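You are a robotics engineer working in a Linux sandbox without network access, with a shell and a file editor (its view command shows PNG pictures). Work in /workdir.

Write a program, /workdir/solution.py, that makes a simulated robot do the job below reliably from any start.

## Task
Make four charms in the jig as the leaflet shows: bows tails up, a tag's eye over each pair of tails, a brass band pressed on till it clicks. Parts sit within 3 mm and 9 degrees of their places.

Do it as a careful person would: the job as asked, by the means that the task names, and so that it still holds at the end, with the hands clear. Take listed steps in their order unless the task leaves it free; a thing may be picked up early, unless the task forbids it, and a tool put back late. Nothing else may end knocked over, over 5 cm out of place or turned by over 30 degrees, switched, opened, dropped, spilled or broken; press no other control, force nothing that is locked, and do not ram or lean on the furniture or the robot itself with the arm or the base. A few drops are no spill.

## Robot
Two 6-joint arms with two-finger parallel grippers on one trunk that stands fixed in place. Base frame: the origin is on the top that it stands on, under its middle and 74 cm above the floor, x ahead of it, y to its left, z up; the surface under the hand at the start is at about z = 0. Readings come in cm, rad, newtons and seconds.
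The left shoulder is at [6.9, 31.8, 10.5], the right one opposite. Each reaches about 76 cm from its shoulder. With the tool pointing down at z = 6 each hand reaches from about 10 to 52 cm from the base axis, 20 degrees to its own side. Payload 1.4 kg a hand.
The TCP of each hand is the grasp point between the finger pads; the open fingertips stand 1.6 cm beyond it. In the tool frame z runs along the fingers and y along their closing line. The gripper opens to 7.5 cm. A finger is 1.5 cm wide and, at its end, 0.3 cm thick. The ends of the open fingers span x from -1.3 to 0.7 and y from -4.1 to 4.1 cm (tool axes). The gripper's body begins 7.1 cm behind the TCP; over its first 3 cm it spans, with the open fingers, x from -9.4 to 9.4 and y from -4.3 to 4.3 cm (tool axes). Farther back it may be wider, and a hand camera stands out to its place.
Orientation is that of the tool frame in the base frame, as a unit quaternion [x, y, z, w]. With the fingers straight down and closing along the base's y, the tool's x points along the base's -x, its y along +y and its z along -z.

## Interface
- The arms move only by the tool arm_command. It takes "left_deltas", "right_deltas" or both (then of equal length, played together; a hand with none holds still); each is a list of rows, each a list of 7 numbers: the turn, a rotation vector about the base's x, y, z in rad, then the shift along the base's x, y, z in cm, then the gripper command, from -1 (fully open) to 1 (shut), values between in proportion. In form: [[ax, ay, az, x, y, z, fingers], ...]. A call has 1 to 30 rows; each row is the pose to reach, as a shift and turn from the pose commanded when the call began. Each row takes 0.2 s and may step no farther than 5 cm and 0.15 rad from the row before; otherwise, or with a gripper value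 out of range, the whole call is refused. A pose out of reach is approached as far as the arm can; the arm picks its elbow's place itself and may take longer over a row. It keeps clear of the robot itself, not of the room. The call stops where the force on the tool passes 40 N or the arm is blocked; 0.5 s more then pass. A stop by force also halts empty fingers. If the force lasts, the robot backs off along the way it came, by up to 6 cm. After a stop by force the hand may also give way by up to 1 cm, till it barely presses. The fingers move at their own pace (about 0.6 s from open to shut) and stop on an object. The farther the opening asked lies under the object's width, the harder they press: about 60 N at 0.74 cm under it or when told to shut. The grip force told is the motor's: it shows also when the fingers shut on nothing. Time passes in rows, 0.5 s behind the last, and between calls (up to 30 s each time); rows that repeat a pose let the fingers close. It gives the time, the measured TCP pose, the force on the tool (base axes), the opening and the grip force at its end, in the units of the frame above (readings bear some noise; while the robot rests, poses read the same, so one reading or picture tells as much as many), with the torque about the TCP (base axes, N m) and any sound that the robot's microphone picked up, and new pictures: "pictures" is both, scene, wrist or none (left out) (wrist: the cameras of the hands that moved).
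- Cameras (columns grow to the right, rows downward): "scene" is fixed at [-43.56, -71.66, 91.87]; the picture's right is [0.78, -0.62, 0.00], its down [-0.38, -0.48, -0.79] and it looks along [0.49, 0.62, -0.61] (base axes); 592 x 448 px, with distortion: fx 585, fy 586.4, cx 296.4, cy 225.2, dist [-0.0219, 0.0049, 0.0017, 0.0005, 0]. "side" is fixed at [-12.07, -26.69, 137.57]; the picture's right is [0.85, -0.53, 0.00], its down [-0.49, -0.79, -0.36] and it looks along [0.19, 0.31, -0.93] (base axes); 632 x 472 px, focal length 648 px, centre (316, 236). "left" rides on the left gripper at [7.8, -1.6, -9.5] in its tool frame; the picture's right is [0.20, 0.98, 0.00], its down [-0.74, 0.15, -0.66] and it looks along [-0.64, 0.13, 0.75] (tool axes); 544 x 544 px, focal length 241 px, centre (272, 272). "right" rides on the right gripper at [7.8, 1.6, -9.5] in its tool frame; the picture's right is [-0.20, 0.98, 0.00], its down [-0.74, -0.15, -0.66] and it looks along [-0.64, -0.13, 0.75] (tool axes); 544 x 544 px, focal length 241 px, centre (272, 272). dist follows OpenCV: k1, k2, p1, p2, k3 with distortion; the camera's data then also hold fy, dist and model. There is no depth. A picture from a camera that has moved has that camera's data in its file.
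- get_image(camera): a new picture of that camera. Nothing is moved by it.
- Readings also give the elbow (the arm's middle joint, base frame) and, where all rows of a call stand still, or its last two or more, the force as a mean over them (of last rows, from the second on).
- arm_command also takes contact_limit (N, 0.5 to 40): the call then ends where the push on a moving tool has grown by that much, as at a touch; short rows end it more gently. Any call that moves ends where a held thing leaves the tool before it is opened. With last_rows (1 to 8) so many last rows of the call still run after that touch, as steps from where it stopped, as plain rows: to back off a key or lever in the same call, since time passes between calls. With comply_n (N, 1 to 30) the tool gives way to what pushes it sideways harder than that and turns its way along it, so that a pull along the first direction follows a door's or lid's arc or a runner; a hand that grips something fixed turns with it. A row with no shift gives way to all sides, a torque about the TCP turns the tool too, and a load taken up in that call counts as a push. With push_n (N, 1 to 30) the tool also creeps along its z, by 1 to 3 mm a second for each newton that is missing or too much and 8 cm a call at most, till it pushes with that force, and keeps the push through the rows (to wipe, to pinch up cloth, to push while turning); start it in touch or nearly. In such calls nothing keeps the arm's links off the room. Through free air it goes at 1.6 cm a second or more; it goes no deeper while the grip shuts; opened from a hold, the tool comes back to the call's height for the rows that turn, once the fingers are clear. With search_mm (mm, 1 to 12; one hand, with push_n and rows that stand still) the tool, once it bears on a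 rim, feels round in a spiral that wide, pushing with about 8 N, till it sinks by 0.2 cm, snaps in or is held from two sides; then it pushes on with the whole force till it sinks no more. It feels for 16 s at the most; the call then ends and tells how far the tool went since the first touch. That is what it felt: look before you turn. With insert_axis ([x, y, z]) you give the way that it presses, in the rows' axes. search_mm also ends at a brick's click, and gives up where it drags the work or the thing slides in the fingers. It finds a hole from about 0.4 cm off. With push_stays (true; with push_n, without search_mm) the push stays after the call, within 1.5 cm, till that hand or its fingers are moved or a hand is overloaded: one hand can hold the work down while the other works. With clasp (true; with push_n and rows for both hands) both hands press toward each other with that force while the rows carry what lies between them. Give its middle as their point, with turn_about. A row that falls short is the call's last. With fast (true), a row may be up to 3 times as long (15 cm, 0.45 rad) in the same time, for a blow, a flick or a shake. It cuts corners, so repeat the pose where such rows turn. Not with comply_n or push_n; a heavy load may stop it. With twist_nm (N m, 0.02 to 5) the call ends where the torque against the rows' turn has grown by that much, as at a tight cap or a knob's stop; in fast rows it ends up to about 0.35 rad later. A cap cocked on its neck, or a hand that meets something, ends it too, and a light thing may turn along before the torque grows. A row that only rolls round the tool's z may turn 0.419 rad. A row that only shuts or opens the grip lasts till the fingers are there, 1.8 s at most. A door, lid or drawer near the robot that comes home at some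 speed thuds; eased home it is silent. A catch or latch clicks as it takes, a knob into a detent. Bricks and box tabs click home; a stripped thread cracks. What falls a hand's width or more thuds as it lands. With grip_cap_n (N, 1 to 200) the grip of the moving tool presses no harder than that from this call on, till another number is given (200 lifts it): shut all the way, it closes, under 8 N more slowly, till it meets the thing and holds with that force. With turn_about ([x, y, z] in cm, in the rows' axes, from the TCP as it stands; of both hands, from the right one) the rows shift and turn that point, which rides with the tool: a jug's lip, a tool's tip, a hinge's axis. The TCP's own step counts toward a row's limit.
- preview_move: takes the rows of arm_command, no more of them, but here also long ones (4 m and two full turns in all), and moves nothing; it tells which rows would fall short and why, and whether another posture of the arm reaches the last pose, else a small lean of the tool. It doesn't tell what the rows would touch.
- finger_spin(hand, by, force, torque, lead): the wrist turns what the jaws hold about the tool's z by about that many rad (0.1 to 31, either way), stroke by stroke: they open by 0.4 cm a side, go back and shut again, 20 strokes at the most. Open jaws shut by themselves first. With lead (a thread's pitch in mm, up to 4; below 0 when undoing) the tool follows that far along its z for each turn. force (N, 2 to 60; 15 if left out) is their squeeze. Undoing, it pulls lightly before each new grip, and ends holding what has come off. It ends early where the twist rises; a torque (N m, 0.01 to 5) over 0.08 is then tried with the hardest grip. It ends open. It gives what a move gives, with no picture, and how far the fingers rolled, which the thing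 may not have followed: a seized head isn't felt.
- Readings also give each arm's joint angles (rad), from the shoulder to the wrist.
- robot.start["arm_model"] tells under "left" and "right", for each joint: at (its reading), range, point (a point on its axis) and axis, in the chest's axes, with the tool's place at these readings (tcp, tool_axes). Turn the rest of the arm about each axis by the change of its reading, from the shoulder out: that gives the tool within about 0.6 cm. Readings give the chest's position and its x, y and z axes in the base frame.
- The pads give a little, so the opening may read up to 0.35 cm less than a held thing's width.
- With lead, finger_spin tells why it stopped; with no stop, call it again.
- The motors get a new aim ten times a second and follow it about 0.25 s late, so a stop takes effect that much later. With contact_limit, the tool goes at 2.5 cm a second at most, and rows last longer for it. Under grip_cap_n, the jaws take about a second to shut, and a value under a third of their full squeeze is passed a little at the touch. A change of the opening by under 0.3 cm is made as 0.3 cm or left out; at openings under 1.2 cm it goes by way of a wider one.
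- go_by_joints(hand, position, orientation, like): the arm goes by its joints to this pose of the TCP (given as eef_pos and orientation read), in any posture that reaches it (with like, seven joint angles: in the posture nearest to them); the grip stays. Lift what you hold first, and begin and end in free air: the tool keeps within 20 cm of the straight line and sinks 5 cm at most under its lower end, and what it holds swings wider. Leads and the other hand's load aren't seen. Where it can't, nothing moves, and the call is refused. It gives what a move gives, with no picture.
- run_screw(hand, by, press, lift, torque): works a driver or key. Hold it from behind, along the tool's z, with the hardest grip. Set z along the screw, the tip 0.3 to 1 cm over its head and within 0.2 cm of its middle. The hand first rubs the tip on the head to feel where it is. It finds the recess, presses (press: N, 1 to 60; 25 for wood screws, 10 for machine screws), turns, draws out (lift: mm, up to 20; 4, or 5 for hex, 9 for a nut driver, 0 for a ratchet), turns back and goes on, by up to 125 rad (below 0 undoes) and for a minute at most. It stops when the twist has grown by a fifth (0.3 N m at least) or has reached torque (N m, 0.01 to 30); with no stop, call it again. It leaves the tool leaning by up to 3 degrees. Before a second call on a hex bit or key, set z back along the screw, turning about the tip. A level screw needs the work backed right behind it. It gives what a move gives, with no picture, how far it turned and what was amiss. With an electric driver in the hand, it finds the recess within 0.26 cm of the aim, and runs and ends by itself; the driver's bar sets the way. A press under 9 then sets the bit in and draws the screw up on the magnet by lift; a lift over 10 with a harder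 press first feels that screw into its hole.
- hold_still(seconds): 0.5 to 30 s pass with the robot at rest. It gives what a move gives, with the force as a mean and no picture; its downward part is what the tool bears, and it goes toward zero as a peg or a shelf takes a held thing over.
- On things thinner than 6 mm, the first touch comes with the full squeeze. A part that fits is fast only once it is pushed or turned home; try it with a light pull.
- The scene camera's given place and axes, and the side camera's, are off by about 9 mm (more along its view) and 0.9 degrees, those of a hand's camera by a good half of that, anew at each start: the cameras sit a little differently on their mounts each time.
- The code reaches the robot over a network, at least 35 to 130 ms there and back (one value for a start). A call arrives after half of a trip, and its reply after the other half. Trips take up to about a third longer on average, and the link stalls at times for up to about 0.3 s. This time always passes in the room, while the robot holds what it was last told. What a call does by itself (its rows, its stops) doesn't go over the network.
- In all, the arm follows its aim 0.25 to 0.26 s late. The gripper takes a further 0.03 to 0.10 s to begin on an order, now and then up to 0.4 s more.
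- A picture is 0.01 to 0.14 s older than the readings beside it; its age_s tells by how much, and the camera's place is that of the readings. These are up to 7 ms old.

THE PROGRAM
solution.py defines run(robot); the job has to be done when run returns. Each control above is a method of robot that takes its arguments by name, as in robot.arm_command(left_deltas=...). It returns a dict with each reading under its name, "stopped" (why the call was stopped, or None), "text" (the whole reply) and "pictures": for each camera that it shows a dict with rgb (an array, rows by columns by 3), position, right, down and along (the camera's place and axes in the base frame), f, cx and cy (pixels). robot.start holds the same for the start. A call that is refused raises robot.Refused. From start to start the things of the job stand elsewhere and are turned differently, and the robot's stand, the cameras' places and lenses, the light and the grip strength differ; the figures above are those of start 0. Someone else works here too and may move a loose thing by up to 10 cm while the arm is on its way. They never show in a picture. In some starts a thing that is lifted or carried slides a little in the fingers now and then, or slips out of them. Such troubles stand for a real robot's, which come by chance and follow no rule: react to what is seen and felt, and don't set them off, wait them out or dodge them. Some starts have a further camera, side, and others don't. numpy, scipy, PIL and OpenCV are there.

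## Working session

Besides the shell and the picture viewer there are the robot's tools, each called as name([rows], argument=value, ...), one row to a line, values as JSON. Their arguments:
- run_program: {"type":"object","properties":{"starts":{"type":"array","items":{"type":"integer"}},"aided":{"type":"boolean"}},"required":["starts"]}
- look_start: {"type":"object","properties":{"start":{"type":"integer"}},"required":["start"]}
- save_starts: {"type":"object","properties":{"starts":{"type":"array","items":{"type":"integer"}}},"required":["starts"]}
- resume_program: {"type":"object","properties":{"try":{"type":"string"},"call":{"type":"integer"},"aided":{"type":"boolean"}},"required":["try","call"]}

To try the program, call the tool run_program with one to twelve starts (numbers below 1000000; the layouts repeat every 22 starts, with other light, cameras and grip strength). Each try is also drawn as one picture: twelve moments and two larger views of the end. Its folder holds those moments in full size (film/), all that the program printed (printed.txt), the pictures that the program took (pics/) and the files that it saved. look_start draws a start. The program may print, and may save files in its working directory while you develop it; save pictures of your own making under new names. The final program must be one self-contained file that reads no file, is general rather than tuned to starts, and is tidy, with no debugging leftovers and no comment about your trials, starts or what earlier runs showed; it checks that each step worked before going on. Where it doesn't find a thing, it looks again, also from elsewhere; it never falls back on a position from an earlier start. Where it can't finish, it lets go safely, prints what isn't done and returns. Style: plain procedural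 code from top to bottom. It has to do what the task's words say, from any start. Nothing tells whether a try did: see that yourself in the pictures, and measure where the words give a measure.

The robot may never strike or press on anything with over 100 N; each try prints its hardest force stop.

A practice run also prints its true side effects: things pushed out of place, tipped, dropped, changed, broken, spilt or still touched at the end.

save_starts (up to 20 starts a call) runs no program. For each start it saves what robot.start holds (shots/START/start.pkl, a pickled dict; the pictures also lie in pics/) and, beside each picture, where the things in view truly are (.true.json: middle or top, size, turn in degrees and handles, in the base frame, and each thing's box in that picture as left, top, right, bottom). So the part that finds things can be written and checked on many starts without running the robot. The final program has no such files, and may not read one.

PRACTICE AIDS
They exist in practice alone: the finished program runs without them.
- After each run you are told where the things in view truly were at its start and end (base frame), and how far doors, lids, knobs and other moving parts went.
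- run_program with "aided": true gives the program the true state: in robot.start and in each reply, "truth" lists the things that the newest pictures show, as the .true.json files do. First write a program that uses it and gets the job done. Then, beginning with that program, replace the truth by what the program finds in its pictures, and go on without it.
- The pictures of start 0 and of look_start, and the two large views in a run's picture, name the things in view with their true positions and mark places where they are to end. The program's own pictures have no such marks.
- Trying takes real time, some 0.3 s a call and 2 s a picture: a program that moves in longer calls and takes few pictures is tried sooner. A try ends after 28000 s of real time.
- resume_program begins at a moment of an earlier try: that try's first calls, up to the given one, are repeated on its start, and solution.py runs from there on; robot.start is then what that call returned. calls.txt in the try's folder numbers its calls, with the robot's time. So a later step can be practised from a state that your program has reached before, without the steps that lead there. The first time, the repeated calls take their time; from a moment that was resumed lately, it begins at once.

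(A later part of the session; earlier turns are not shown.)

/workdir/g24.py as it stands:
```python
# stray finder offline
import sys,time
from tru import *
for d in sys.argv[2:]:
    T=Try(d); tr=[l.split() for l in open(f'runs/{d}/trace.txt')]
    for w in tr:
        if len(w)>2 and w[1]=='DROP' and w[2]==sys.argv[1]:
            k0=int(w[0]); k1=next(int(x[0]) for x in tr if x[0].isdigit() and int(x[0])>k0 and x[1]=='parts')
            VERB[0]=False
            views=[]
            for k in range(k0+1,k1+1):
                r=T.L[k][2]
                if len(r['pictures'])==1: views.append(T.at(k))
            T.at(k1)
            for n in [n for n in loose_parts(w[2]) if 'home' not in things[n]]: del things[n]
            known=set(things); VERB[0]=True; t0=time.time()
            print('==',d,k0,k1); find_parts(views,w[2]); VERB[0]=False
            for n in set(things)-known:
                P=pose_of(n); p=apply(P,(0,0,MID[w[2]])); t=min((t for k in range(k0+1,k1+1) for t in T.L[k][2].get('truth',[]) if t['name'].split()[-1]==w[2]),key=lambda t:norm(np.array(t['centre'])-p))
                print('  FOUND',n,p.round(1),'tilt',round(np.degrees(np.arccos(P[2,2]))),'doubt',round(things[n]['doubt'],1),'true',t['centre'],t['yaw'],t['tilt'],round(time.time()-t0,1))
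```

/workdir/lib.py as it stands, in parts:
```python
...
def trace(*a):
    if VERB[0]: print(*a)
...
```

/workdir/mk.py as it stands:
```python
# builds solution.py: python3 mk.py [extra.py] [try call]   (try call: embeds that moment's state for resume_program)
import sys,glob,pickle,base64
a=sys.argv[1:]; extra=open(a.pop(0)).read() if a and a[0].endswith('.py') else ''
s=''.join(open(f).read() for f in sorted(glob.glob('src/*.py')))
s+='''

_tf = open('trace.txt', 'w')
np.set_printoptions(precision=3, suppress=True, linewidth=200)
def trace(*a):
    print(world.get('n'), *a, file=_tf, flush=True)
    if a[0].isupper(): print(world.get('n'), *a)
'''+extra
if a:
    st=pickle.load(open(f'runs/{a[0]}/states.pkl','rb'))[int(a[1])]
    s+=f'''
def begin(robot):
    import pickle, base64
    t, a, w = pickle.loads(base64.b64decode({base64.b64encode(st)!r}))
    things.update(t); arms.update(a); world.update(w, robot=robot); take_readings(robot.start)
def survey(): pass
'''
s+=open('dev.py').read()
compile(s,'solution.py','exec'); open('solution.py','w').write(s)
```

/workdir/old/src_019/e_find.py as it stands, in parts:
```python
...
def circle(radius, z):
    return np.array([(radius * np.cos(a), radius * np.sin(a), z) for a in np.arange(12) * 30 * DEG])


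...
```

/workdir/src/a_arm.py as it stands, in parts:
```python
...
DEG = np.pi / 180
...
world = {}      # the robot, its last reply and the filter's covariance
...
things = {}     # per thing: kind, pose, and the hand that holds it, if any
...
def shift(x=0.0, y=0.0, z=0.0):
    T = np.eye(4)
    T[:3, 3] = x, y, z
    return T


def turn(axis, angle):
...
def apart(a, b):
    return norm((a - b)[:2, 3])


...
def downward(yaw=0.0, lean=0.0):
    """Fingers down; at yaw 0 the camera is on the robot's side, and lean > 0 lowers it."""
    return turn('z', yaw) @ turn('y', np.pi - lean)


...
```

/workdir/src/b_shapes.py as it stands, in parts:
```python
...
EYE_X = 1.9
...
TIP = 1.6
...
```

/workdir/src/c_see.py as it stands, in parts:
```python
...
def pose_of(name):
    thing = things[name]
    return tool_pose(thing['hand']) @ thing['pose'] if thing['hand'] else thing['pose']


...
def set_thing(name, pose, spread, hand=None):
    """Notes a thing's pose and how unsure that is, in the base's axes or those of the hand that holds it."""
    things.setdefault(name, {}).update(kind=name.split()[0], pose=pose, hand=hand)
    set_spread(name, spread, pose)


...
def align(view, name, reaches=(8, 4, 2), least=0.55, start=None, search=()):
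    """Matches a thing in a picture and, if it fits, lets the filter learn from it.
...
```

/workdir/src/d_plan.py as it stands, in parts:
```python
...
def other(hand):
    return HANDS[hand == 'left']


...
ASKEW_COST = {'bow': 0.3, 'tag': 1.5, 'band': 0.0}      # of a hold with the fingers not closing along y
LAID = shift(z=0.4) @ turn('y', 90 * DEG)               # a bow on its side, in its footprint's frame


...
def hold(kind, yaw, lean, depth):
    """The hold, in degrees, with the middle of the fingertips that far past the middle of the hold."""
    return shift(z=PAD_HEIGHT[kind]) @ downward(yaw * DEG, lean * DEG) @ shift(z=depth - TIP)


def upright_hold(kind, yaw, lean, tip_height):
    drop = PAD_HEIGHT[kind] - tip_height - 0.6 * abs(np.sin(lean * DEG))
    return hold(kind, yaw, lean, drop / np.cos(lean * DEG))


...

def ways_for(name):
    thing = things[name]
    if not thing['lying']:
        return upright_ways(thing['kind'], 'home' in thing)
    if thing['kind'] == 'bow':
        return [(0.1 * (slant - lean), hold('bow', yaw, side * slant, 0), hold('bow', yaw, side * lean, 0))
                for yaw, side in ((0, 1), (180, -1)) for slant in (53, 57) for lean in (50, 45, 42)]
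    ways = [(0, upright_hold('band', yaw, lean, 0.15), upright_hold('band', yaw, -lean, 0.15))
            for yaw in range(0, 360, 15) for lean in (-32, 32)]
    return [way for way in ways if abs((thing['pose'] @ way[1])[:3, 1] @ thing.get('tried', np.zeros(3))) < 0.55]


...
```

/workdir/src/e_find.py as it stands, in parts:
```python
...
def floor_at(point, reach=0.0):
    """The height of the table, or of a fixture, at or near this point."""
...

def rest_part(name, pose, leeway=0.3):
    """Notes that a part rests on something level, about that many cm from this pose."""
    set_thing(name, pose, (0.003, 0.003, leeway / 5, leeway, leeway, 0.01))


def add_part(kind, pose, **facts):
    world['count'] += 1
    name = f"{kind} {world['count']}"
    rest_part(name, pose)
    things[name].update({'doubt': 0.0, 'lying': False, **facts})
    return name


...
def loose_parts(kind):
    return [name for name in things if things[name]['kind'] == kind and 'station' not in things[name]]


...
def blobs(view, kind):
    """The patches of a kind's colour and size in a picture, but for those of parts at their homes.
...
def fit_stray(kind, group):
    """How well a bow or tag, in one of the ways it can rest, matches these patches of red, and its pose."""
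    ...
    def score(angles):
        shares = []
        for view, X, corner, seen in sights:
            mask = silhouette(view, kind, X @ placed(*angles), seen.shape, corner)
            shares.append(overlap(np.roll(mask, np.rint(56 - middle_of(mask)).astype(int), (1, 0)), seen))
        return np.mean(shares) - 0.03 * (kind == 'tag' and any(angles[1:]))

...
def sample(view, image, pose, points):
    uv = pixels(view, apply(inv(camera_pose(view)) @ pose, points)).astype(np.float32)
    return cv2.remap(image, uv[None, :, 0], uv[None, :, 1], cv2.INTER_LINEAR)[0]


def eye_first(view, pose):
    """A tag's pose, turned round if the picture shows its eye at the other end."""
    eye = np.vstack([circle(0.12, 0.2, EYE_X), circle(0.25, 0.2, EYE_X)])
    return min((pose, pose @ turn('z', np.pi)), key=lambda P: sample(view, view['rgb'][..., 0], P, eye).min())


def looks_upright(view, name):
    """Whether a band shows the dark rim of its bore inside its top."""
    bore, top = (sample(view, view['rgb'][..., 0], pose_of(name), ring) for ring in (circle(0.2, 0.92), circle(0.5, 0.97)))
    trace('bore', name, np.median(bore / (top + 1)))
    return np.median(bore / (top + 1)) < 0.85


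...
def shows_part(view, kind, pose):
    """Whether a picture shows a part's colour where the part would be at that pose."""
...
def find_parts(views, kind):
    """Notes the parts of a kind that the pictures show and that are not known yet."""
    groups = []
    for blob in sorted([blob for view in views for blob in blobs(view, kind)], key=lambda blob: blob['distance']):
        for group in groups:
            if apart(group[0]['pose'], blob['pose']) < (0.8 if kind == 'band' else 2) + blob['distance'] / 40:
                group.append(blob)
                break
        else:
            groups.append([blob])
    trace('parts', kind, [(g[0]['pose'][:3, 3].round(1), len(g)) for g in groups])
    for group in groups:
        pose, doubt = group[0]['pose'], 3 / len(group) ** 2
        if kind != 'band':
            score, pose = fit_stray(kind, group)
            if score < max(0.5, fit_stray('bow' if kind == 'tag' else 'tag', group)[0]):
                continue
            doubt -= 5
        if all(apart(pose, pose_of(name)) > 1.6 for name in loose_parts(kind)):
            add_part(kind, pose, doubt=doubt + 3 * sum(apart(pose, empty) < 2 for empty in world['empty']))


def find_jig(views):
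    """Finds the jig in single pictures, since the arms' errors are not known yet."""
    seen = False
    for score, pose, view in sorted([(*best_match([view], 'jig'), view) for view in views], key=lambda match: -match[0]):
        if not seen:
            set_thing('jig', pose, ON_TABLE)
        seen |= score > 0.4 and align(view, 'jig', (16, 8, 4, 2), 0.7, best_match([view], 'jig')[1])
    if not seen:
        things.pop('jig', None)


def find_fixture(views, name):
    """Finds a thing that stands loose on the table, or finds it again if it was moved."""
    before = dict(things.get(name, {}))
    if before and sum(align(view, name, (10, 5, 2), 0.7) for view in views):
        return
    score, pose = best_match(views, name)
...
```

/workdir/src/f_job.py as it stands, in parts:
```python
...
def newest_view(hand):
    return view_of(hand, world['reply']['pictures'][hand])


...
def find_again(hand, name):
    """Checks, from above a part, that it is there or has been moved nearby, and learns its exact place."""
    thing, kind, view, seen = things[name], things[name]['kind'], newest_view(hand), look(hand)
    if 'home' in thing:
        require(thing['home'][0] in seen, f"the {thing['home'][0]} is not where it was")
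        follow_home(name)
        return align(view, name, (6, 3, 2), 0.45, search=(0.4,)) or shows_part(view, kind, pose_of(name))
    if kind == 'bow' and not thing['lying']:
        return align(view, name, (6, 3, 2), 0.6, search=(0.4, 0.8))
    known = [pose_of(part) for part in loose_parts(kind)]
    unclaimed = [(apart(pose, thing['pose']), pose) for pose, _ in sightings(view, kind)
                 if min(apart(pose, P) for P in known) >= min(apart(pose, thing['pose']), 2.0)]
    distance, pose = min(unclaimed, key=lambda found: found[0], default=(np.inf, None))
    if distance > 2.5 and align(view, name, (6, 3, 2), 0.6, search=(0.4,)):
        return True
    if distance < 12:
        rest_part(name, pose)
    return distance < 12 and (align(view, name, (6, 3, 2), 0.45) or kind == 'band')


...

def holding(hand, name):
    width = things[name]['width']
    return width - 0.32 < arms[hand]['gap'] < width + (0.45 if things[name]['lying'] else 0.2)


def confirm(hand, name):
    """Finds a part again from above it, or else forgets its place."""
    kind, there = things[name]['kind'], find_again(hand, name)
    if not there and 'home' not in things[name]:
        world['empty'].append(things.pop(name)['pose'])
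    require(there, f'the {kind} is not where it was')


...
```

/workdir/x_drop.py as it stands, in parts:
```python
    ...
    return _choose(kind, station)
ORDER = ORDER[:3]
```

View /workdir/v/a.png

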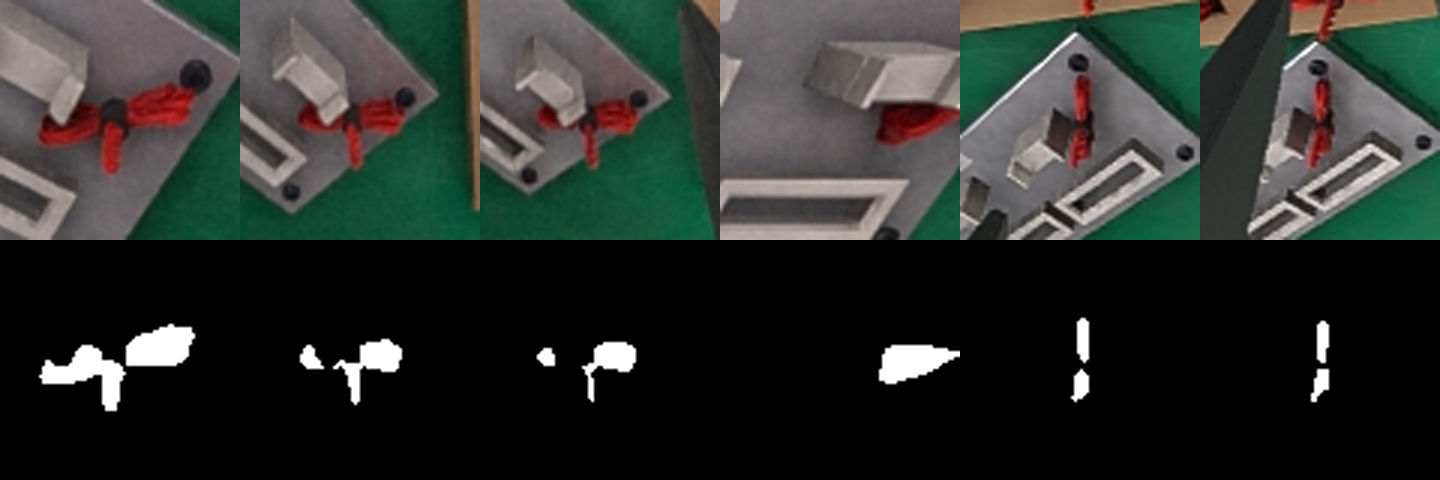

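```bash
cd /workdir && python3 - <<'E'
p='src/e_find.py'; s=open(p).read()
s=s.replace("return np.mean(shares) - 0.03 * (kind == 'tag' and any(angles[1:]))","return np.mean(sorted(shares)[-3:]) - 0.025 * np.count_nonzero(angles[1:]) * (kind == 'tag')")
a=s.index('def rest_part'); b=s.index('def add_part')
s=s[:a]+'''def rest_part(name, pose, leeway=0.3, tilt=0.003):
    """Notes that a part rests about that many cm from this pose, and tilted from it by about that much."""
    set_thing(name, pose, (tilt, tilt, leeway / 5, leeway, leeway, 3 * tilt))


def rest_stray(name, pose):
    """Notes where a fallen bow or tag lies; on or by a fixture its height and tilt are less sure."""
    rest_part(name, pose, 0.4, 0.13 if floor_at(pose[:3, 3], 2.0) else 0.015)
    things[name]['lying'] = things[name]['kind'] == 'bow' and pose[2, 2] < 0.8


'''+s[b:]
a=s.index("    for group in groups:\n        pose, doubt"); b=s.index('def find_jig')
s=s[:a]+'''    for group in groups:
        score, pose = (0, group[0]['pose']) if kind == 'band' else fit_stray(kind, group)
        if kind == 'band' or (score > 0.35 and len(group) > 1):
            doubt = 3 / len(group) ** 2 + 3 * sum(apart(pose, empty) < 2 for empty in world['empty']) - 8 * score
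            twins = [name for name in loose_parts(kind) if 'home' not in things[name]
                     and apart(pose, pose_of(name)) < (1.6 if kind == 'band' else 4)]
            name = twins[0] if twins else add_part(kind, pose, doubt=doubt)
            if kind != 'band':
                rest_stray(name, pose)


'''+s[b:]
open(p,'w').write(s)

p='src/d_plan.py'; s=open(p).read()
s=s.replace("LAID = shift(z=0.4) @ turn('y', 90 * DEG)               # a bow on its side, in its footprint's frame\n","")
old=s[s.index("    if thing['kind'] == 'bow':\n        return [(0.1"):s.index("    ways = [(0, upright_hold('band'")]
s=s.replace(old,"""    if thing['kind'] == 'bow':
        return righting_ways(thing['pose'])
""")
s=s.replace('''def ways_for(name):''','''def righting_ways(pose):
    """Ways to stand up a bow: by its tails if it lies flat, by its knot if it is propped on a loop."""
    if pose[2, 0] < -0.7:
        return [(0.1 * (slant - lean), hold('bow', yaw, side * slant, 0), hold('bow', yaw, side * lean, 0))
                for yaw, side in ((0, 1), (180, -1)) for slant in (53, 57) for lean in (50, 45, 42)]
    roll, ways = np.arctan2(pose[2, 1], pose[2, 2]), []
    for side in (1, -1):
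        for lean in (25, 32, 40):
            take = shift(z=0.9) @ turn('x', -roll) @ downward(side * 90 * DEG, side * lean * DEG) @ shift(z=0.4 - TIP)
            ways += [(2 * left * DEG, take, shift(y=-2.3) @ turn('x', left * DEG) @ shift(y=2.3) @ take)
                     for left in (10, 25, 40, 50, 58)]
    return ways


def ways_for(name):''')
open(p,'w').write(s)

p='src/f_job.py'; s=open(p).read()
a=s.index("    if kind == 'bow' and not thing['lying']:"); b=s.index("def holding")
s=s[:a]+'''    if kind != 'band':
        found = align(view, name, (8, 4, 2), 0.5, search=(0.4, 0.8, 1.2))
        if found and kind == 'tag' and not eye_ahead(view, thing['pose']):
            rest_stray(name, thing['pose'] @ turn('z', np.pi))
        return found
    known = [pose_of(part) for part in loose_parts(kind)]
    unclaimed = [(apart(blob['pose'], thing['pose']), blob['pose']) for blob in blobs(view, kind)
                 if min(apart(blob['pose'], P) for P in known) >= min(apart(blob['pose'], thing['pose']), 2.0)]
    distance, pose = min(unclaimed, key=lambda found: found[0], default=(np.inf, None))
    if distance > 2.5 and align(view, name, (6, 3, 2), 0.6, search=(0.4,)):
        return True
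    if distance < 12:
        rest_part(name, pose)
        align(view, name, (6, 3, 2), 0.45)
    return distance < 12


def still_there(hand, name, seen):
    thing, view = things[name], newest_view(hand)
    if thing['kind'] == 'band':
        return name in seen or any(apart(blob['pose'], thing['pose']) < 0.6 for blob in blobs(view, 'band'))
    return name in seen or shows_part(view, thing['kind'], pose_of(name))


'''+s[b:]
s=s.replace("    if not there and 'home' not in things[name]:\n","    if not there and ('home' not in things[name] or things[name]['doubt'] >= 3):\n")
open(p,'w').write(s)

p='src/e_find.py'; s=open(p).read()
a=s.index('def eye_first'); b=s.index('def looks_upright')
s=s[:a]+'''def eye_ahead(view, pose):
    """Whether the picture shows a tag's eye at the end where this pose has it, rather than at the other."""
    here, there = (sample(view, view['red'], pose, np.vstack([circle(0.1, 0.2, x), circle(0.22, 0.2, x)])) for x in (EYE_X, -EYE_X))
    trace('eye', here.min(), there.min())
    return here.min() <= there.min()


'''+s[b:]
open(p,'w').write(s)
E
python3 g24.py bow $(cd runs; ls -d 020_start*) 2>&1 | grep -E "FOUND|Err|File" | cut -c1-170; python3 g24.py tag $(cd runs; ls -d 020_start*) 2>&1 | grep -E "FOUND|Err|File" | cut -c1-170; cat g8.py | head -40
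```

```text
  FOUND bow 17 [22.4 37.9  1.9] tilt 90 doubt -5.4 true [22.9, 38.3, 2.0] -41.0 90 0.1
  FOUND bow 19 [25.4 34.2  1.3] tilt 129 doubt -6.0 true [25.9, 34.4, 1.3] 95.0 129 0.1
  FOUND bow 18 [31.6 47.9  3.5] tilt 0 doubt -5.8 true [30.6, 48.4, 3.6] -79.0 0 0.2
  FOUND bow 17 [23.2 -2.3  2.7] tilt 0 doubt -4.0 true [23.3, -2.4, 2.8] 133.0 0 0.1
  FOUND bow 17 [27.9  3.8  1.3] tilt 129 doubt -5.7 true [28.2, 4.3, 1.3] 92.0 129 0.1
  FOUND bow 18 [32.6 21.9  1.3] tilt 129 doubt -6.1 true [32.6, 22.1, 1.3] 108.0 129 0.1
  FOUND bow 17 [21.5  5.2  3.5] tilt 0 doubt -5.4 true [21.7, 6.0, 3.6] -79.0 0 0.2
  FOUND bow 18 [27.2 12.8  1.9] tilt 0 doubt -6.2 true [27.0, 13.5, 2.0] -106.0 0 0.1
  FOUND tag 18 [22.4 38.3  3.4] tilt 42 doubt -4.1 true [18.8, -1.8, 1.3] -134.0 27 0.3
  FOUND tag 17 [18.5 -2.   1.8] tilt 42 doubt -5.2 true [18.8, -1.8, 1.3] -134.0 27 0.3
  FOUND tag 21 [26.  34.2  0.2] tilt 0 doubt -3.0 true [26.1, -2.6, 0.2] 8.0 180 0.1
  FOUND tag 20 [25.4 -2.8  0.2] tilt 0 doubt -6.9 true [26.1, -2.6, 0.2] 8.0 180 0.1
  FOUND tag 18 [31.5 47.9  2.9] tilt 28 doubt -4.5 true [30.2, 10.1, 2.0] 2.0 0 0.3
  FOUND tag 18 [24.1 -3.7  2.6] tilt 42 doubt -2.8 true [33.7, -17.3, 0.2] -174.0 0 0.2
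  FOUND tag 19 [ 33.4 -17.4   0.2] tilt 0 doubt -6.8 true [33.7, -17.3, 0.2] -174.0 0 0.2
  FOUND tag 18 [ 28.1 -37.1   0.2] tilt 0 doubt -7.5 true [28.8, -37.1, 0.2] -15.0 180 0.1
  FOUND tag 19 [29.3  2.   0.2] tilt 0 doubt -3.1 true [28.8, -37.1, 0.2] -15.0 180 0.1
  FOUND tag 20 [40.   1.4  0.2] tilt 0 doubt -6.0 true [40.5, 1.4, 0.2] -97.0 0 0.1
  FOUND tag 19 [33.3 22.4  0.2] tilt 0 doubt -0.3 true [40.5, 1.4, 0.2] -97.0 0 0.1
  FOUND tag 18 [21.7  5.4  2.5] tilt 28 doubt -3.4 true [29.0, -20.2, 1.3] -7.0 27 0.5
  FOUND tag 17 [ 28.3 -20.6   1.5] tilt 28 doubt -7.0 true [29.0, -20.2, 1.3] -7.0 27 0.5
  FOUND tag 20 [27.6 12.5  0.2] tilt 0 doubt -3.3 true [32.4, -20.6, 0.2] -14.0 0 0.1
  FOUND tag 19 [ 31.3 -21.3   0.2] tilt 0 doubt -7.2 true [32.4, -20.6, 0.2] -14.0 0 0.1
from lib import *
import glob,sys
VERB[0]=False
def ds():
    for f in sorted(glob.glob('v/ds/*.pkl')):
        t,a,w,V,tr=pickle.load(open(f,'rb')); things.clear(); things.update(t); arms.clear(); arms.update(a); world.clear(); world.update(w)
        vs=[]
        for h,rgb,q,gap,fo,c in V:
            arms[h].update(q=q,gap=gap); vs.append(view_of(h,dict(rgb=rgb,f=fo,cx=c[0]+.5,cy=c[1]+.5)))
        yield f[5:-4],vs,tr
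def evaluate(fn,show=None):
    tot=hit=0; false=[]; weak=[]; missed=[]; errs=[]
    for d,vs,tr in ds():
        cnt=np.zeros(len(tr),int)
        for i,v in enumerate(vs):
            S=fn(v); cam=camera_pose(v); used=set()
            for j,c in enumerate(tr):
                p=apply(inv(cam),c); uv=pixels(v,p)
                m=[k for k,(P,dist) in enumerate(S) if norm(P[:2,3]-c[:2])<1+dist/20]; used|=set(m); cnt[j]+=bool(m)
                if p[2]>3 and in_sight(v,uv) and norm(p)<45 and not any(behind(apply(inv(pose_of(n)),[c+[0,0,.3]]),apply(inv(pose_of(n)),cam[:3,3]),SHAPES[things[n]['kind']][0])[0] for n in things if things[n]['kind']!='band'):
                    tot+=1; hit+=bool(m)
                    if m: errs.append(norm(S[m[0]][0][:2,3]-c[:2]))
                    else: missed.append((d,i,v,uv))
            false+=[(d,i,v,pixels(v,apply(inv(cam),S[k][0][:3,3]+[0,0,.85])),S[k][0][:3,3]) for k in range(len(S)) if k not in used]
        if cnt.min()<2: weak.append((d,cnt.tolist()))
    print('hit',hit,'of',tot,'false',len(false),'err',np.mean(errs).round(2),'weak',weak)
    if show:
        ims=[]
        for e in missed[:24]+false[:16]:
            d,i,v,uv=e[:4]; u=np.clip(np.rint(uv).astype(int),20,523); im=overlay(v,[],(u[0]-20,u[1]-20,u[0]+20,u[1]+20),4); cv2.putText(im,d[9:]+' '+str(i)+('F' if len(e)>4 else ''),(2,14),0,.5,(255,255,0),1); ims.append(im)
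        sheet(ims,show,8)
if __name__=='__main__': evaluate(lambda v:sightings(v,'band'),'v/a.png')
```

```bash
cd /workdir && python3 - <<'E'
p='src/e_find.py'; s=open(p).read()
s=s.replace("if kind == 'band' or (score > 0.35 and len(group) > 1):","if kind == 'band' or (len(group) > 1 and score > max(0.35, fit_stray('bow' if kind == 'tag' else 'tag', group)[0])):")
open(p,'w').write(s)
E
sed -i "s/evaluate(lambda v:sightings(v,'band'),'v\/a.png')/evaluate(lambda v:[(b['pose'],b['distance']) for b in blobs(v,'band')],'v\/a.png')/" g8.py; python3 g8.py 2>&1 | tail -3 | cut -c1-300
python3 g24.py tag $(cd runs; ls -d 020_start*) 2>&1 | grep -E "FOUND|Err|File" | cut -c1-170; python3 g24.py bow $(cd runs; ls -d 020_start*) 2>&1 | grep -c FOUND
sed -i "s/^ORDER = ORDER\[:3\]/ORDER = ORDER[:2]/" x_drop.py; python3 mk.py x_drop.py; grep -n "sightings\|LAID\|eye_first\|hides(" src/*.py
```

```text
hit 511 of 524 false 5 err 0.92 weak [('011_start1', [4, 6, 5, 0]), ('011_start12', [4, 1, 1, 4]), ('011_start2', [1, 4, 5, 5]), ('011_start3', [4, 1, 3, 5]), ('011_start6', [1, 3, 6, 6]), ('011_start7', [5, 2, 6, 1]), ('011_start9', [2, 1, 6, 4]), ('012_start14', [1, 1, 4, 6]), ('012_start17', [4, 
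  FOUND tag 17 [18.5 -2.   1.8] tilt 42 doubt -5.2 true [18.8, -1.8, 1.3] -134.0 27 0.6
  FOUND tag 20 [25.4 -2.8  0.2] tilt 0 doubt -6.9 true [26.1, -2.6, 0.2] 8.0 180 0.3
  FOUND tag 18 [ 33.4 -17.4   0.2] tilt 0 doubt -6.8 true [33.7, -17.3, 0.2] -174.0 0 0.5
  FOUND tag 18 [ 28.1 -37.1   0.2] tilt 0 doubt -7.5 true [28.8, -37.1, 0.2] -15.0 180 0.3
  FOUND tag 19 [40.   1.4  0.2] tilt 0 doubt -6.0 true [40.5, 1.4, 0.2] -97.0 0 0.3
  FOUND tag 17 [ 28.3 -20.6   1.5] tilt 28 doubt -7.0 true [29.0, -20.2, 1.3] -7.0 27 0.7
  FOUND tag 19 [ 31.3 -21.3   0.2] tilt 0 doubt -7.2 true [32.4, -20.6, 0.2] -14.0 0 0.3
8
```

run_program(starts=[0,1,2,3,4,5,6,7], aided=true)

```text
start 0: the program ran to its end; ended at 357 s after 221 calls; force stops 0; side effects: none; picture: runs/021_start0/film.png
truly, at the start (base frame, cm): stiff-tailed bow middle [15.5, 41.3, 2.8], turned -50.0 degrees; blank tag middle [17.6, -4.5, 2.0], turned -32.0 degrees; stiff-tailed bow middle [20.0, 35.8, 2.8], turned -50.0 degrees; blank tag middle [15.3, -8.3, 2.0], turned -32.0 degrees; stiff-tailed bow middle [20.4, 45.4, 2.8], turned -50.0 degrees; blank tag middle [12.9, -12.0, 2.0], turned -32.0 degrees; stiff-tailed bow middle [25.0, 39.9, 2.8], turned -50.0 degrees; blank tag middle [10.6, -15.7, 2.0], turned -32.0 degrees; brass crimp band middle [33.8, -7.3, 0.5], turned 39.0 degrees; brass crimp band middle [26.2, -7.4, 1.3], turned -97.0 degrees; brass crimp band middle [39.4, 14.2, 0.5], turned 19.0 degrees; brass crimp band middle [37.3, 3.7, 0.5], turned 178.0 degrees; bow holder middle [20.2, 40.6, 0.8], turned -50.0 degrees; box of crimp bands middle [63.6, -29.0, 4.0], turned -96.0 degrees; tag rest middle [16.7, -11.7, 0.9], turned -122.0 degrees
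truly, at the end (base frame, cm): stiff-tailed bow middle [32.9, 25.5, 2.0], turned -92.0 degrees; blank tag middle [17.6, -4.5, 2.0], turned -32.0 degrees; stiff-tailed bow middle [26.9, 24.9, 2.8], turned -90.0 degrees; blank tag middle [15.3, -8.3, 2.0], turned -32.0 degrees; stiff-tailed bow middle [22.7, 36.9, 2.0], turned -9.0 degrees; blank tag middle [24.8, 24.5, 3.4], turned -9.0 degrees; stiff-tailed bow middle [25.1, 40.0, 2.8], turned -49.0 degrees; blank tag middle [10.6, -15.7, 2.0], turned -32.0 degrees; brass crimp band middle [39.4, 14.2, 0.5], turned 19.0 degrees; brass crimp band middle [37.3, 3.7, 0.5], turned 178.0 degrees; bow holder middle [20.3, 40.6, 0.8], turned -49.0 degrees; tag rest middle [16.7, -11.7, 0.9], turned -122.0 degrees; tape measure middle [13.6, -87.2, 0.9], turned -90.0 degrees; dish middle [27.1, -86.0, 1.3], turned 0.0 degrees
22 DROP bow 3 [24.92  38.645 10.718]
22 TROUBLE bow 0 the arm was stopped
51 SLID 9.47421818377143 -0.6
58 BLOCKED bow 1 0 [0.019 0.092 0.491] -0.0 -0.0
64 BLOCKED bow 1 0 [0.016 0.155 0.493] -0.0 -0.0
71 BLOCKED bow 1 0 [-0.002  0.101  0.48 ] -0.0 -0.0
78 BLOCKED bow 1 0 [0.013 0.099 0.487] -0.0 -0.0
85 BLOCKED bow 1 0 [0.007 0.12  0.46 ] -0.0 -0.0
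87 SLID 7.887721782021066 0.15000000000000024
92 BLOCKED bow 1 0 [-0.004  0.16   0.464] 0.0 0.0
98 BLOCKED bow 1 0 [-0.019  0.127  0.454] 0.0 0.0
99 TROUBLE bow 0 the bow does not go in
135 SLID -9.576725798399146 0.15000000000000024
153 DROP tag 7 [20.547 -3.787 12.892]
153 TROUBLE tag 0 the arm was stopped
189 BLOCKED tag 18 0.4 [0.094 0.211 1.   ] 0.0 0.0
197 BLOCKED tag 18 0.4 [0.174 0.21  0.981] 0.0 0.0
205 BLOCKED tag 18 0 [0.086 0.093 0.526] 0.0 0.0
calls 222 real 1062 cpu 46

start 1: the program ran to its end; ended at 339 s after 211 calls; force stops 0; side effects: none; picture: runs/021_start1/film.png
truly, at the start (base frame, cm): stiff-tailed bow middle [13.5, 44.7, 2.8], turned -74.0 degrees; blank tag middle [19.8, -11.0, 2.0], turned 17.0 degrees; stiff-tailed bow middle [15.4, 37.8, 2.8], turned -74.0 degrees; blank tag middle [21.1, -15.2, 2.0], turned 17.0 degrees; stiff-tailed bow middle [19.6, 46.5, 2.8], turned -74.0 degrees; blank tag middle [22.5, -19.4, 2.0], turned 17.0 degrees; stiff-tailed bow middle [21.6, 39.5, 2.8], turned -74.0 degrees; blank tag middle [23.8, -23.6, 2.0], turned 17.0 degrees; brass crimp band middle [39.2, -9.4, 0.5], turned -51.0 degrees; brass crimp band middle [34.7, 10.6, 0.5], turned 48.0 degrees; brass crimp band middle [33.3, 15.7, 0.5], turned -9.0 degrees; leaflet middle [52.3, 21.0, 13.3], turned -84.0 degrees; tag rest middle [24.7, -16.4, 0.9], turned -73.0 degrees; box of crimp bands middle [63.6, -29.0, 4.0], turned -96.0 degrees; bow holder middle [17.5, 42.1, 0.8], turned -74.0 degrees; red cord cone middle [63.6, 57.0, 8.4], turned -90.0 degrees
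truly, at the end (base frame, cm): stiff-tailed bow middle [13.4, 44.7, 2.8], turned -74.0 degrees; blank tag middle [25.4, -1.0, 0.6], turned 8.0 degrees; stiff-tailed bow middle [15.4, 37.8, 2.8], turned -74.0 degrees; blank tag middle [25.1, 24.9, 2.8], turned 0.0 degrees; stiff-tailed bow middle [26.9, 24.9, 2.8], turned -90.0 degrees; blank tag middle [22.5, -19.4, 2.0], turned 17.0 degrees; stiff-tailed bow middle [32.4, 22.4, 0.4], turned -39.0 degrees; blank tag middle [23.8, -23.6, 2.0], turned 17.0 degrees; bow holder middle [17.5, 42.1, 0.8], turned -74.0 degrees; tape measure middle [13.6, -87.2, 0.9], turned -90.0 degrees; dish middle [27.1, -86.0, 1.3], turned 0.0 degrees; tag rest middle [24.7, -16.4, 0.9], turned -73.0 degrees
24 DROP bow 4 [26.427 29.506 10.604]
24 TROUBLE bow 0 the arm was stopped
52 SLID -8.005129429298224 0.30000000000000016
58 BLOCKED bow 17 0 [-0.023 -0.251  0.757] 0.0 0.0
64 BLOCKED bow 17 0 [-0.019 -0.253  0.748] 0.0 0.0
75 BLOCKED bow 17 0 [ 0.031 -0.192  0.764] 0.0 0.0
83 BLOCKED bow 17 0 [ 0.039 -0.206  0.757] 0.0 0.0
93 BLOCKED bow 17 0.3 [-0.018 -0.327  0.59 ] 0.0 0.0
95 SLID 11.07677057262212 1.1102230246251565e-16
103 BLOCKED bow 17 0.3 [-0.126 -0.284  0.652] 0.0 0.0
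105 SLID 6.0971515707583315 1.1102230246251565e-16
113 BLOCKED bow 17 0.3 [-0.265 -0.368  0.823] 0.0 0.0
114 TROUBLE bow 0 the bow does not go in
170 DROP tag 5 [25.154 -1.279 12.929]
170 TROUBLE tag 0 the arm was stopped
calls 212 real 1029 cpu 37

start 2: the program ran to its end; ended at 221 s after 127 calls; force stops 0; side effects: none; picture: runs/021_start2/film.png
truly, at the start (base frame, cm): stiff-tailed bow middle [29.5, 57.1, 2.8], turned -78.0 degrees; blank tag middle [30.2, 10.1, 2.0], turned 2.0 degrees; stiff-tailed bow middle [31.0, 50.0, 2.8], turned -78.0 degrees; blank tag middle [30.4, 5.7, 2.0], turned 2.0 degrees; stiff-tailed bow middle [35.7, 58.4, 2.8], turned -78.0 degrees; blank tag middle [30.6, 1.3, 2.0], turned 2.0 degrees; stiff-tailed bow middle [37.2, 51.4, 2.8], turned -78.0 degrees; blank tag middle [30.7, -3.1, 2.0], turned 2.0 degrees; brass crimp band middle [15.9, 21.1, 1.3], turned -2.0 degrees; brass crimp band middle [27.6, 38.3, 0.5], turned 91.0 degrees; brass crimp band middle [26.8, 22.4, 0.5], turned -112.0 degrees; brass crimp band middle [30.0, 24.7, 0.5], turned 18.0 degrees; leaflet middle [52.2, 30.2, 13.3], turned -90.0 degrees; box of crimp bands middle [58.6, -19.0, 4.0], turned -96.0 degrees; bow holder middle [33.3, 54.2, 0.8], turned -78.0 degrees; tag rest middle [33.5, 3.6, 0.9], turned -88.0 degrees
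truly, at the end (base frame, cm): stiff-tailed bow middle [21.9, 34.9, 2.8], turned -90.0 degrees; blank tag middle [20.0, 34.9, 2.8], turned 0.0 degrees; stiff-tailed bow middle [32.8, 49.0, 2.0], turned -75.0 degrees; blank tag middle [30.4, 5.7, 2.0], turned 2.0 degrees; stiff-tailed bow middle [35.5, 58.4, 2.8], turned -77.0 degrees; blank tag middle [31.9, 5.8, 2.3], turned -2.0 degrees; stiff-tailed bow middle [37.1, 51.4, 2.8], turned -77.0 degrees; blank tag middle [30.7, -3.1, 2.0], turned 2.0 degrees; brass crimp band middle [29.3, 30.5, 0.5], turned 133.0 degrees; brass crimp band middle [27.6, 38.3, 0.5], turned 91.0 degrees; brass crimp band middle [26.8, 22.4, 0.5], turned -112.0 degrees; brass crimp band middle [30.0, 24.7, 0.5], turned 18.0 degrees; bow holder middle [33.1, 54.2, 0.8], turned -77.0 degrees; dish middle [22.1, -76.0, 1.3], turned 0.0 degrees; leaflet middle [52.2, 30.2, 13.3], turned -90.0 degrees
20 RELAY band 13
37 DROP bow 2 [31.611 47.948 11.05 ]
37 TROUBLE bow 0 the arm was stopped
65 SLID -9.616588240606633 0.7500000000000003
85 DROP tag 7 [31.967  5.613 12.332]
85 TROUBLE tag 0 the arm was stopped
calls 128 real 657 cpu 24

start 3: the program ran to its end; ended at 211 s after 125 calls; force stops 0; side effects: none; picture: runs/021_start3/film.png
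truly, at the start (base frame, cm): stiff-tailed bow middle [13.7, 6.8, 2.8], turned -122.0 degrees; blank tag middle [17.1, -37.3, 2.0], turned 0.0 degrees; stiff-tailed bow middle [9.8, 0.7, 2.8], turned -122.0 degrees; blank tag middle [17.2, -41.7, 2.0], turned 0.0 degrees; stiff-tailed bow middle [19.1, 3.4, 2.8], turned -122.0 degrees; blank tag middle [17.2, -46.1, 2.0], turned 0.0 degrees; stiff-tailed bow middle [15.2, -2.7, 2.8], turned -122.0 degrees; blank tag middle [17.2, -50.5, 2.0], turned 0.0 degrees; brass crimp band middle [33.5, -54.0, 0.5], turned -3.0 degrees; brass crimp band middle [16.1, -12.9, 0.5], turned -177.0 degrees; brass crimp band middle [33.7, -43.6, 0.5], turned -175.0 degrees; brass crimp band middle [32.4, -22.6, 0.5], turned 178.0 degrees; tag rest middle [20.2, -43.8, 0.9], turned -90.0 degrees; red cord cone middle [63.6, 27.0, 8.4], turned -90.0 degrees; bow holder middle [14.5, 2.0, 0.8], turned -122.0 degrees; leaflet middle [49.7, -9.2, 13.3], turned -102.0 degrees
truly, at the end (base frame, cm): stiff-tailed bow middle [25.1, -0.9, 1.2], turned 124.0 degrees; blank tag middle [17.1, -37.3, 2.0], turned 0.0 degrees; stiff-tailed bow middle [9.8, 0.7, 2.8], turned -122.0 degrees; blank tag middle [25.0, -5.2, 2.8], turned 0.0 degrees; stiff-tailed bow middle [26.9, -5.2, 2.8], turned -90.0 degrees; blank tag middle [17.2, -46.1, 2.0], turned 0.0 degrees; stiff-tailed bow middle [15.2, -2.7, 2.8], turned -122.0 degrees; blank tag middle [17.2, -50.5, 2.0], turned 0.0 degrees; brass crimp band middle [33.5, -54.0, 0.5], turned -3.0 degrees; brass crimp band middle [16.1, -12.9, 0.5], turned -177.0 degrees; brass crimp band middle [33.7, -43.6, 0.5], turned -175.0 degrees; brass crimp band middle [32.4, -22.6, 0.5], turned 178.0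 degrees; tag rest middle [20.2, -43.8, 0.9], turned -90.0 degrees; bow holder middle [14.5, 2.0, 0.8], turned -122.0 degrees; red cord cone middle [63.6, 27.0, 8.4], turned -90.0 degrees
20 DROP bow 1 [23.365 -2.493 10.411]
20 TROUBLE bow 0 the arm was stopped
66 DROP tag 6 [ 28.509 -16.783  11.427]
66 TROUBLE tag 0 the arm was stopped
81 REPLAN tag 18
93 RELAY tag 18
calls 126 real 664 cpu 27

start 4: the program ran to its end; ended at 195 s after 117 calls; force stops 0; side effects: none; picture: runs/021_start4/film.png
truly, at the start (base frame, cm): stiff-tailed bow middle [27.0, 17.6, 2.8], turned -82.0 degrees; blank tag middle [22.1, -40.2, 2.0], turned -12.0 degrees; stiff-tailed bow middle [28.1, 10.5, 2.8], turned -82.0 degrees; blank tag middle [21.1, -44.5, 2.0], turned -12.0 degrees; stiff-tailed bow middle [33.4, 18.5, 2.8], turned -82.0 degrees; blank tag middle [20.2, -48.8, 2.0], turned -12.0 degrees; stiff-tailed bow middle [34.4, 11.4, 2.8], turned -82.0 degrees; blank tag middle [19.2, -53.1, 2.0], turned -12.0 degrees; brass crimp band middle [36.7, -22.6, 0.5], turned -96.0 degrees; brass crimp band middle [31.8, -25.1, 0.5], turned -37.0 degrees; brass crimp band middle [28.6, -33.3, 0.5], turned 101.0 degrees; brass crimp band middle [31.6, -21.0, 0.5], turned 78.0 degrees; bow holder middle [30.7, 14.5, 0.8], turned -82.0 degrees; red cord cone middle [63.6, 27.0, 8.4], turned -90.0 degrees; tag rest middle [23.6, -47.3, 0.9], turned -102.0 degrees; leaflet middle [53.9, -4.0, 13.3], turned -76.0 degrees
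truly, at the end (base frame, cm): stiff-tailed bow middle [26.9, -5.0, 2.8], turned 90.0 degrees; blank tag middle [25.0, -5.0, 2.8], turned 0.0 degrees; stiff-tailed bow middle [28.1, 10.5, 2.8], turned -82.0 degrees; blank tag middle [21.1, -44.5, 2.0], turned -12.0 degrees; stiff-tailed bow middle [33.4, 18.5, 2.8], turned -82.0 degrees; blank tag middle [20.2, -48.8, 2.0], turned -12.0 degrees; stiff-tailed bow middle [34.4, 11.4, 2.8], turned -82.0 degrees; blank tag middle [19.2, -53.1, 2.0], turned -12.0 degrees; brass crimp band middle [36.7, -22.6, 0.5], turned -96.0 degrees; brass crimp band middle [31.8, -25.1, 0.5], turned -37.0 degrees; brass crimp band middle [28.5, -33.3, 0.5], turned 102.0 degrees; brass crimp band middle [31.6, -21.0, 0.5], turned 78.0 degrees; tag rest middle [23.6, -47.3, 0.9], turned -102.0 degrees; bow holder middle [30.7, 14.5, 0.8], turned -82.0 degrees; red cord cone middle [63.6, 27.0, 8.4], turned -90.0 degrees
21 DROP bow 1 [28.024 -1.416 11.44 ]
21 TROUBLE bow 0 the arm was stopped
44 RELAY bow 17
80 DROP tag 5 [ 28.401 -30.63   11.281]
80 TROUBLE tag 0 the arm was stopped
calls 118 real 588 cpu 27

start 5: the program ran to its end; ended at 198 s after 119 calls; force stops 0; side effects: none; picture: runs/021_start5/film.png
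truly, at the start (base frame, cm): stiff-tailed bow middle [24.5, 36.1, 2.8], turned -65.0 degrees; blank tag middle [22.7, -18.8, 2.0], turned -21.0 degrees; stiff-tailed bow middle [27.5, 29.6, 2.8], turned -65.0 degrees; blank tag middle [21.1, -22.9, 2.0], turned -21.0 degrees; stiff-tailed bow middle [30.3, 38.8, 2.8], turned -65.0 degrees; blank tag middle [19.6, -27.0, 2.0], turned -21.0 degrees; stiff-tailed bow middle [33.3, 32.2, 2.8], turned -65.0 degrees; blank tag middle [18.0, -31.1, 2.0], turned -21.0 degrees; brass crimp band middle [51.5, -23.9, 0.5], turned 145.0 degrees; brass crimp band middle [36.9, -24.6, 0.5], turned 9.0 degrees; bow holder middle [28.9, 34.2, 0.8], turned -65.0 degrees; tag rest middle [23.2, -26.0, 0.9], turned -111.0 degrees; leaflet middle [52.3, 6.4, 13.3], turned -98.0 degrees; box of crimp bands middle [63.6, -39.0, 4.0], turned -96.0 degrees; red cord cone middle [63.6, 47.0, 8.4], turned -90.0 degrees
truly, at the end (base frame, cm): stiff-tailed bow middle [26.9, 14.9, 2.8], turned -90.0 degrees; blank tag middle [22.7, -18.8, 2.0], turned -21.0 degrees; stiff-tailed bow middle [27.5, 29.6, 2.8], turned -65.0 degrees; blank tag middle [25.0, 14.9, 2.8], turned 0.0 degrees; stiff-tailed bow middle [31.7, 21.5, 0.4], turned 69.0 degrees; blank tag middle [19.6, -27.0, 2.0], turned -21.0 degrees; stiff-tailed bow middle [33.3, 32.2, 2.8], turned -65.0 degrees; blank tag middle [18.0, -31.1, 2.0], turned -21.0 degrees; brass crimp band middle [34.4, 10.1, 0.5], turned -180.0 degrees; bow holder middle [28.9, 34.2, 0.8], turned -65.0 degrees; tag rest middle [23.2, -26.0, 0.9], turned -111.0 degrees
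24 DROP bow 3 [31.511 26.026 10.513]
24 TROUBLE bow 0 the arm was stopped
74 DROP tag 6 [26.894  5.445 16.585]
74 TROUBLE tag 0 the arm was stopped
calls 120 real 569 cpu 22

start 6: the program ran to its end; ended at 177 s after 108 calls; force stops 0; side effects: none; picture: runs/021_start6/film.png
truly, at the start (base frame, cm): stiff-tailed bow middle [19.3, 14.3, 2.8], turned -77.0 degrees; blank tag middle [16.8, -39.2, 2.0], turned -20.0 degrees; stiff-tailed bow middle [20.8, 7.3, 2.8], turned -77.0 degrees; blank tag middle [15.4, -43.4, 2.0], turned -20.0 degrees; stiff-tailed bow middle [25.5, 15.7, 2.8], turned -77.0 degrees; blank tag middle [13.9, -47.5, 2.0], turned -20.0 degrees; stiff-tailed bow middle [27.1, 8.7, 2.8], turned -77.0 degrees; blank tag middle [12.4, -51.6, 2.0], turned -20.0 degrees; brass crimp band middle [17.8, -64.0, 0.5], turned 11.0 degrees; brass crimp band middle [39.2, -43.9, 0.5], turned -9.0 degrees; brass crimp band middle [33.2, -16.5, 0.5], turned -9.0 degrees; brass crimp band middle [33.2, -19.7, 0.5], turned 120.0 degrees; leaflet middle [57.1, -14.0, 13.3], turned -96.0 degrees; red cord cone middle [63.6, 27.0, 8.4], turned -90.0 degrees; bow holder middle [23.2, 11.5, 0.8], turned -77.0 degrees; tag rest middle [17.4, -46.4, 0.9], turned -110.0 degrees
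truly, at the end (base frame, cm): stiff-tailed bow middle [19.3, 14.3, 2.8], turned -77.0 degrees; blank tag middle [16.8, -39.2, 2.0], turned -20.0 degrees; stiff-tailed bow middle [26.9, -5.1, 2.8], turned -90.0 degrees; blank tag middle [15.4, -43.4, 2.0], turned -20.0 degrees; stiff-tailed bow middle [25.5, 15.7, 2.8], turned -77.0 degrees; blank tag middle [25.0, -5.1, 2.8], turned 1.0 degrees; stiff-tailed bow middle [27.1, 8.7, 2.8], turned -77.0 degrees; blank tag middle [12.4, -51.6, 2.0], turned -20.0 degrees; brass crimp band middle [17.8, -64.0, 0.5], turned 11.0 degrees; brass crimp band middle [39.2, -43.9, 0.5], turned -9.0 degrees; brass crimp band middle [33.2, -16.5, 0.5], turned -9.0 degrees; brass crimp band middle [33.2, -19.7, 0.5], turned 120.0 degrees; tag rest middle [17.4, -46.4, 0.9], turned -110.0 degrees; bow holder middle [23.2, 11.5, 0.8], turned -77.0 degrees; red cord cone middle [63.6, 27.0, 8.4], turned -90.0 degrees
20 DROP bow 2 [21.539  5.407 10.812]
20 TROUBLE bow 0 the arm was stopped
48 BLOCKED bow 16 0 [-0.149  0.062  0.588] 0.01 0.01
68 DROP tag 10 [ 30.249 -20.613  10.981]
68 TROUBLE tag 0 the arm was stopped
83 REPLAN tag 17
calls 109 real 531 cpu 23

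start 7: the program ran to its end; ended at 185 s after 110 calls; force stops 0; side effects: none; picture: runs/021_start7/film.png
truly, at the start (base frame, cm): stiff-tailed bow middle [24.2, 30.9, 2.8], turned -123.0 degrees; blank tag middle [25.4, -29.9, 2.0], turned -23.0 degrees; stiff-tailed bow middle [20.3, 24.8, 2.8], turned -123.0 degrees; blank tag middle [23.7, -34.0, 2.0], turned -23.0 degrees; stiff-tailed bow middle [29.6, 27.4, 2.8], turned -123.0 degrees; blank tag middle [21.9, -38.0, 2.0], turned -23.0 degrees; stiff-tailed bow middle [25.7, 21.3, 2.8], turned -123.0 degrees; blank tag middle [20.2, -42.1, 2.0], turned -23.0 degrees; brass crimp band middle [32.6, -16.9, 0.5], turned 128.0 degrees; brass crimp band middle [9.0, -0.6, 0.5], turned 5.0 degrees; brass crimp band middle [27.1, -22.9, 0.5], turned -92.0 degrees; brass crimp band middle [41.4, -49.4, 0.5], turned 38.0 degrees; leaflet middle [49.9, -9.9, 13.3], turned -94.0 degrees; bow holder middle [25.0, 26.1, 0.8], turned -123.0 degrees; tag rest middle [25.6, -37.2, 0.9], turned -113.0 degrees; red cord cone middle [63.6, 37.0, 8.4], turned -90.0 degrees
truly, at the end (base frame, cm): stiff-tailed bow middle [24.2, 30.9, 2.8], turned -123.0 degrees; blank tag middle [25.4, -29.9, 2.0], turned -23.0 degrees; stiff-tailed bow middle [20.3, 24.8, 2.8], turned -123.0 degrees; blank tag middle [25.0, 5.0, 2.8], turned 0.0 degrees; stiff-tailed bow middle [29.6, 27.4, 2.8], turned -123.0 degrees; blank tag middle [21.9, -38.0, 2.0], turned -23.0 degrees; stiff-tailed bow middle [26.9, 5.0, 2.8], turned -90.0 degrees; blank tag middle [20.2, -42.1, 2.0], turned -23.0 degrees; brass crimp band middle [32.6, -16.9, 0.5], turned 128.0 degrees; brass crimp band middle [9.0, -0.6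, 0.5], turned 5.0 degrees; brass crimp band middle [27.1, -22.9, 0.5], turned -92.0 degrees; brass crimp band middle [41.4, -49.4, 0.5], turned 38.0 degrees; tag rest middle [25.6, -37.2, 0.9], turned -113.0 degrees; bow holder middle [25.0, 26.1, 0.8], turned -123.0 degrees; red cord cone middle [63.6, 37.0, 8.4], turned -90.0 degrees
21 DROP bow 4 [27.192 12.91  11.319]
21 TROUBLE bow 0 the arm was stopped
47 SLID 9.52476510738928 1.1102230246251565e-16
71 DROP tag 6 [ 31.324 -21.298  12.714]
71 TROUBLE tag 0 the arm was stopped
89 REPLAN tag 18
calls 111 real 568 cpu 22
```

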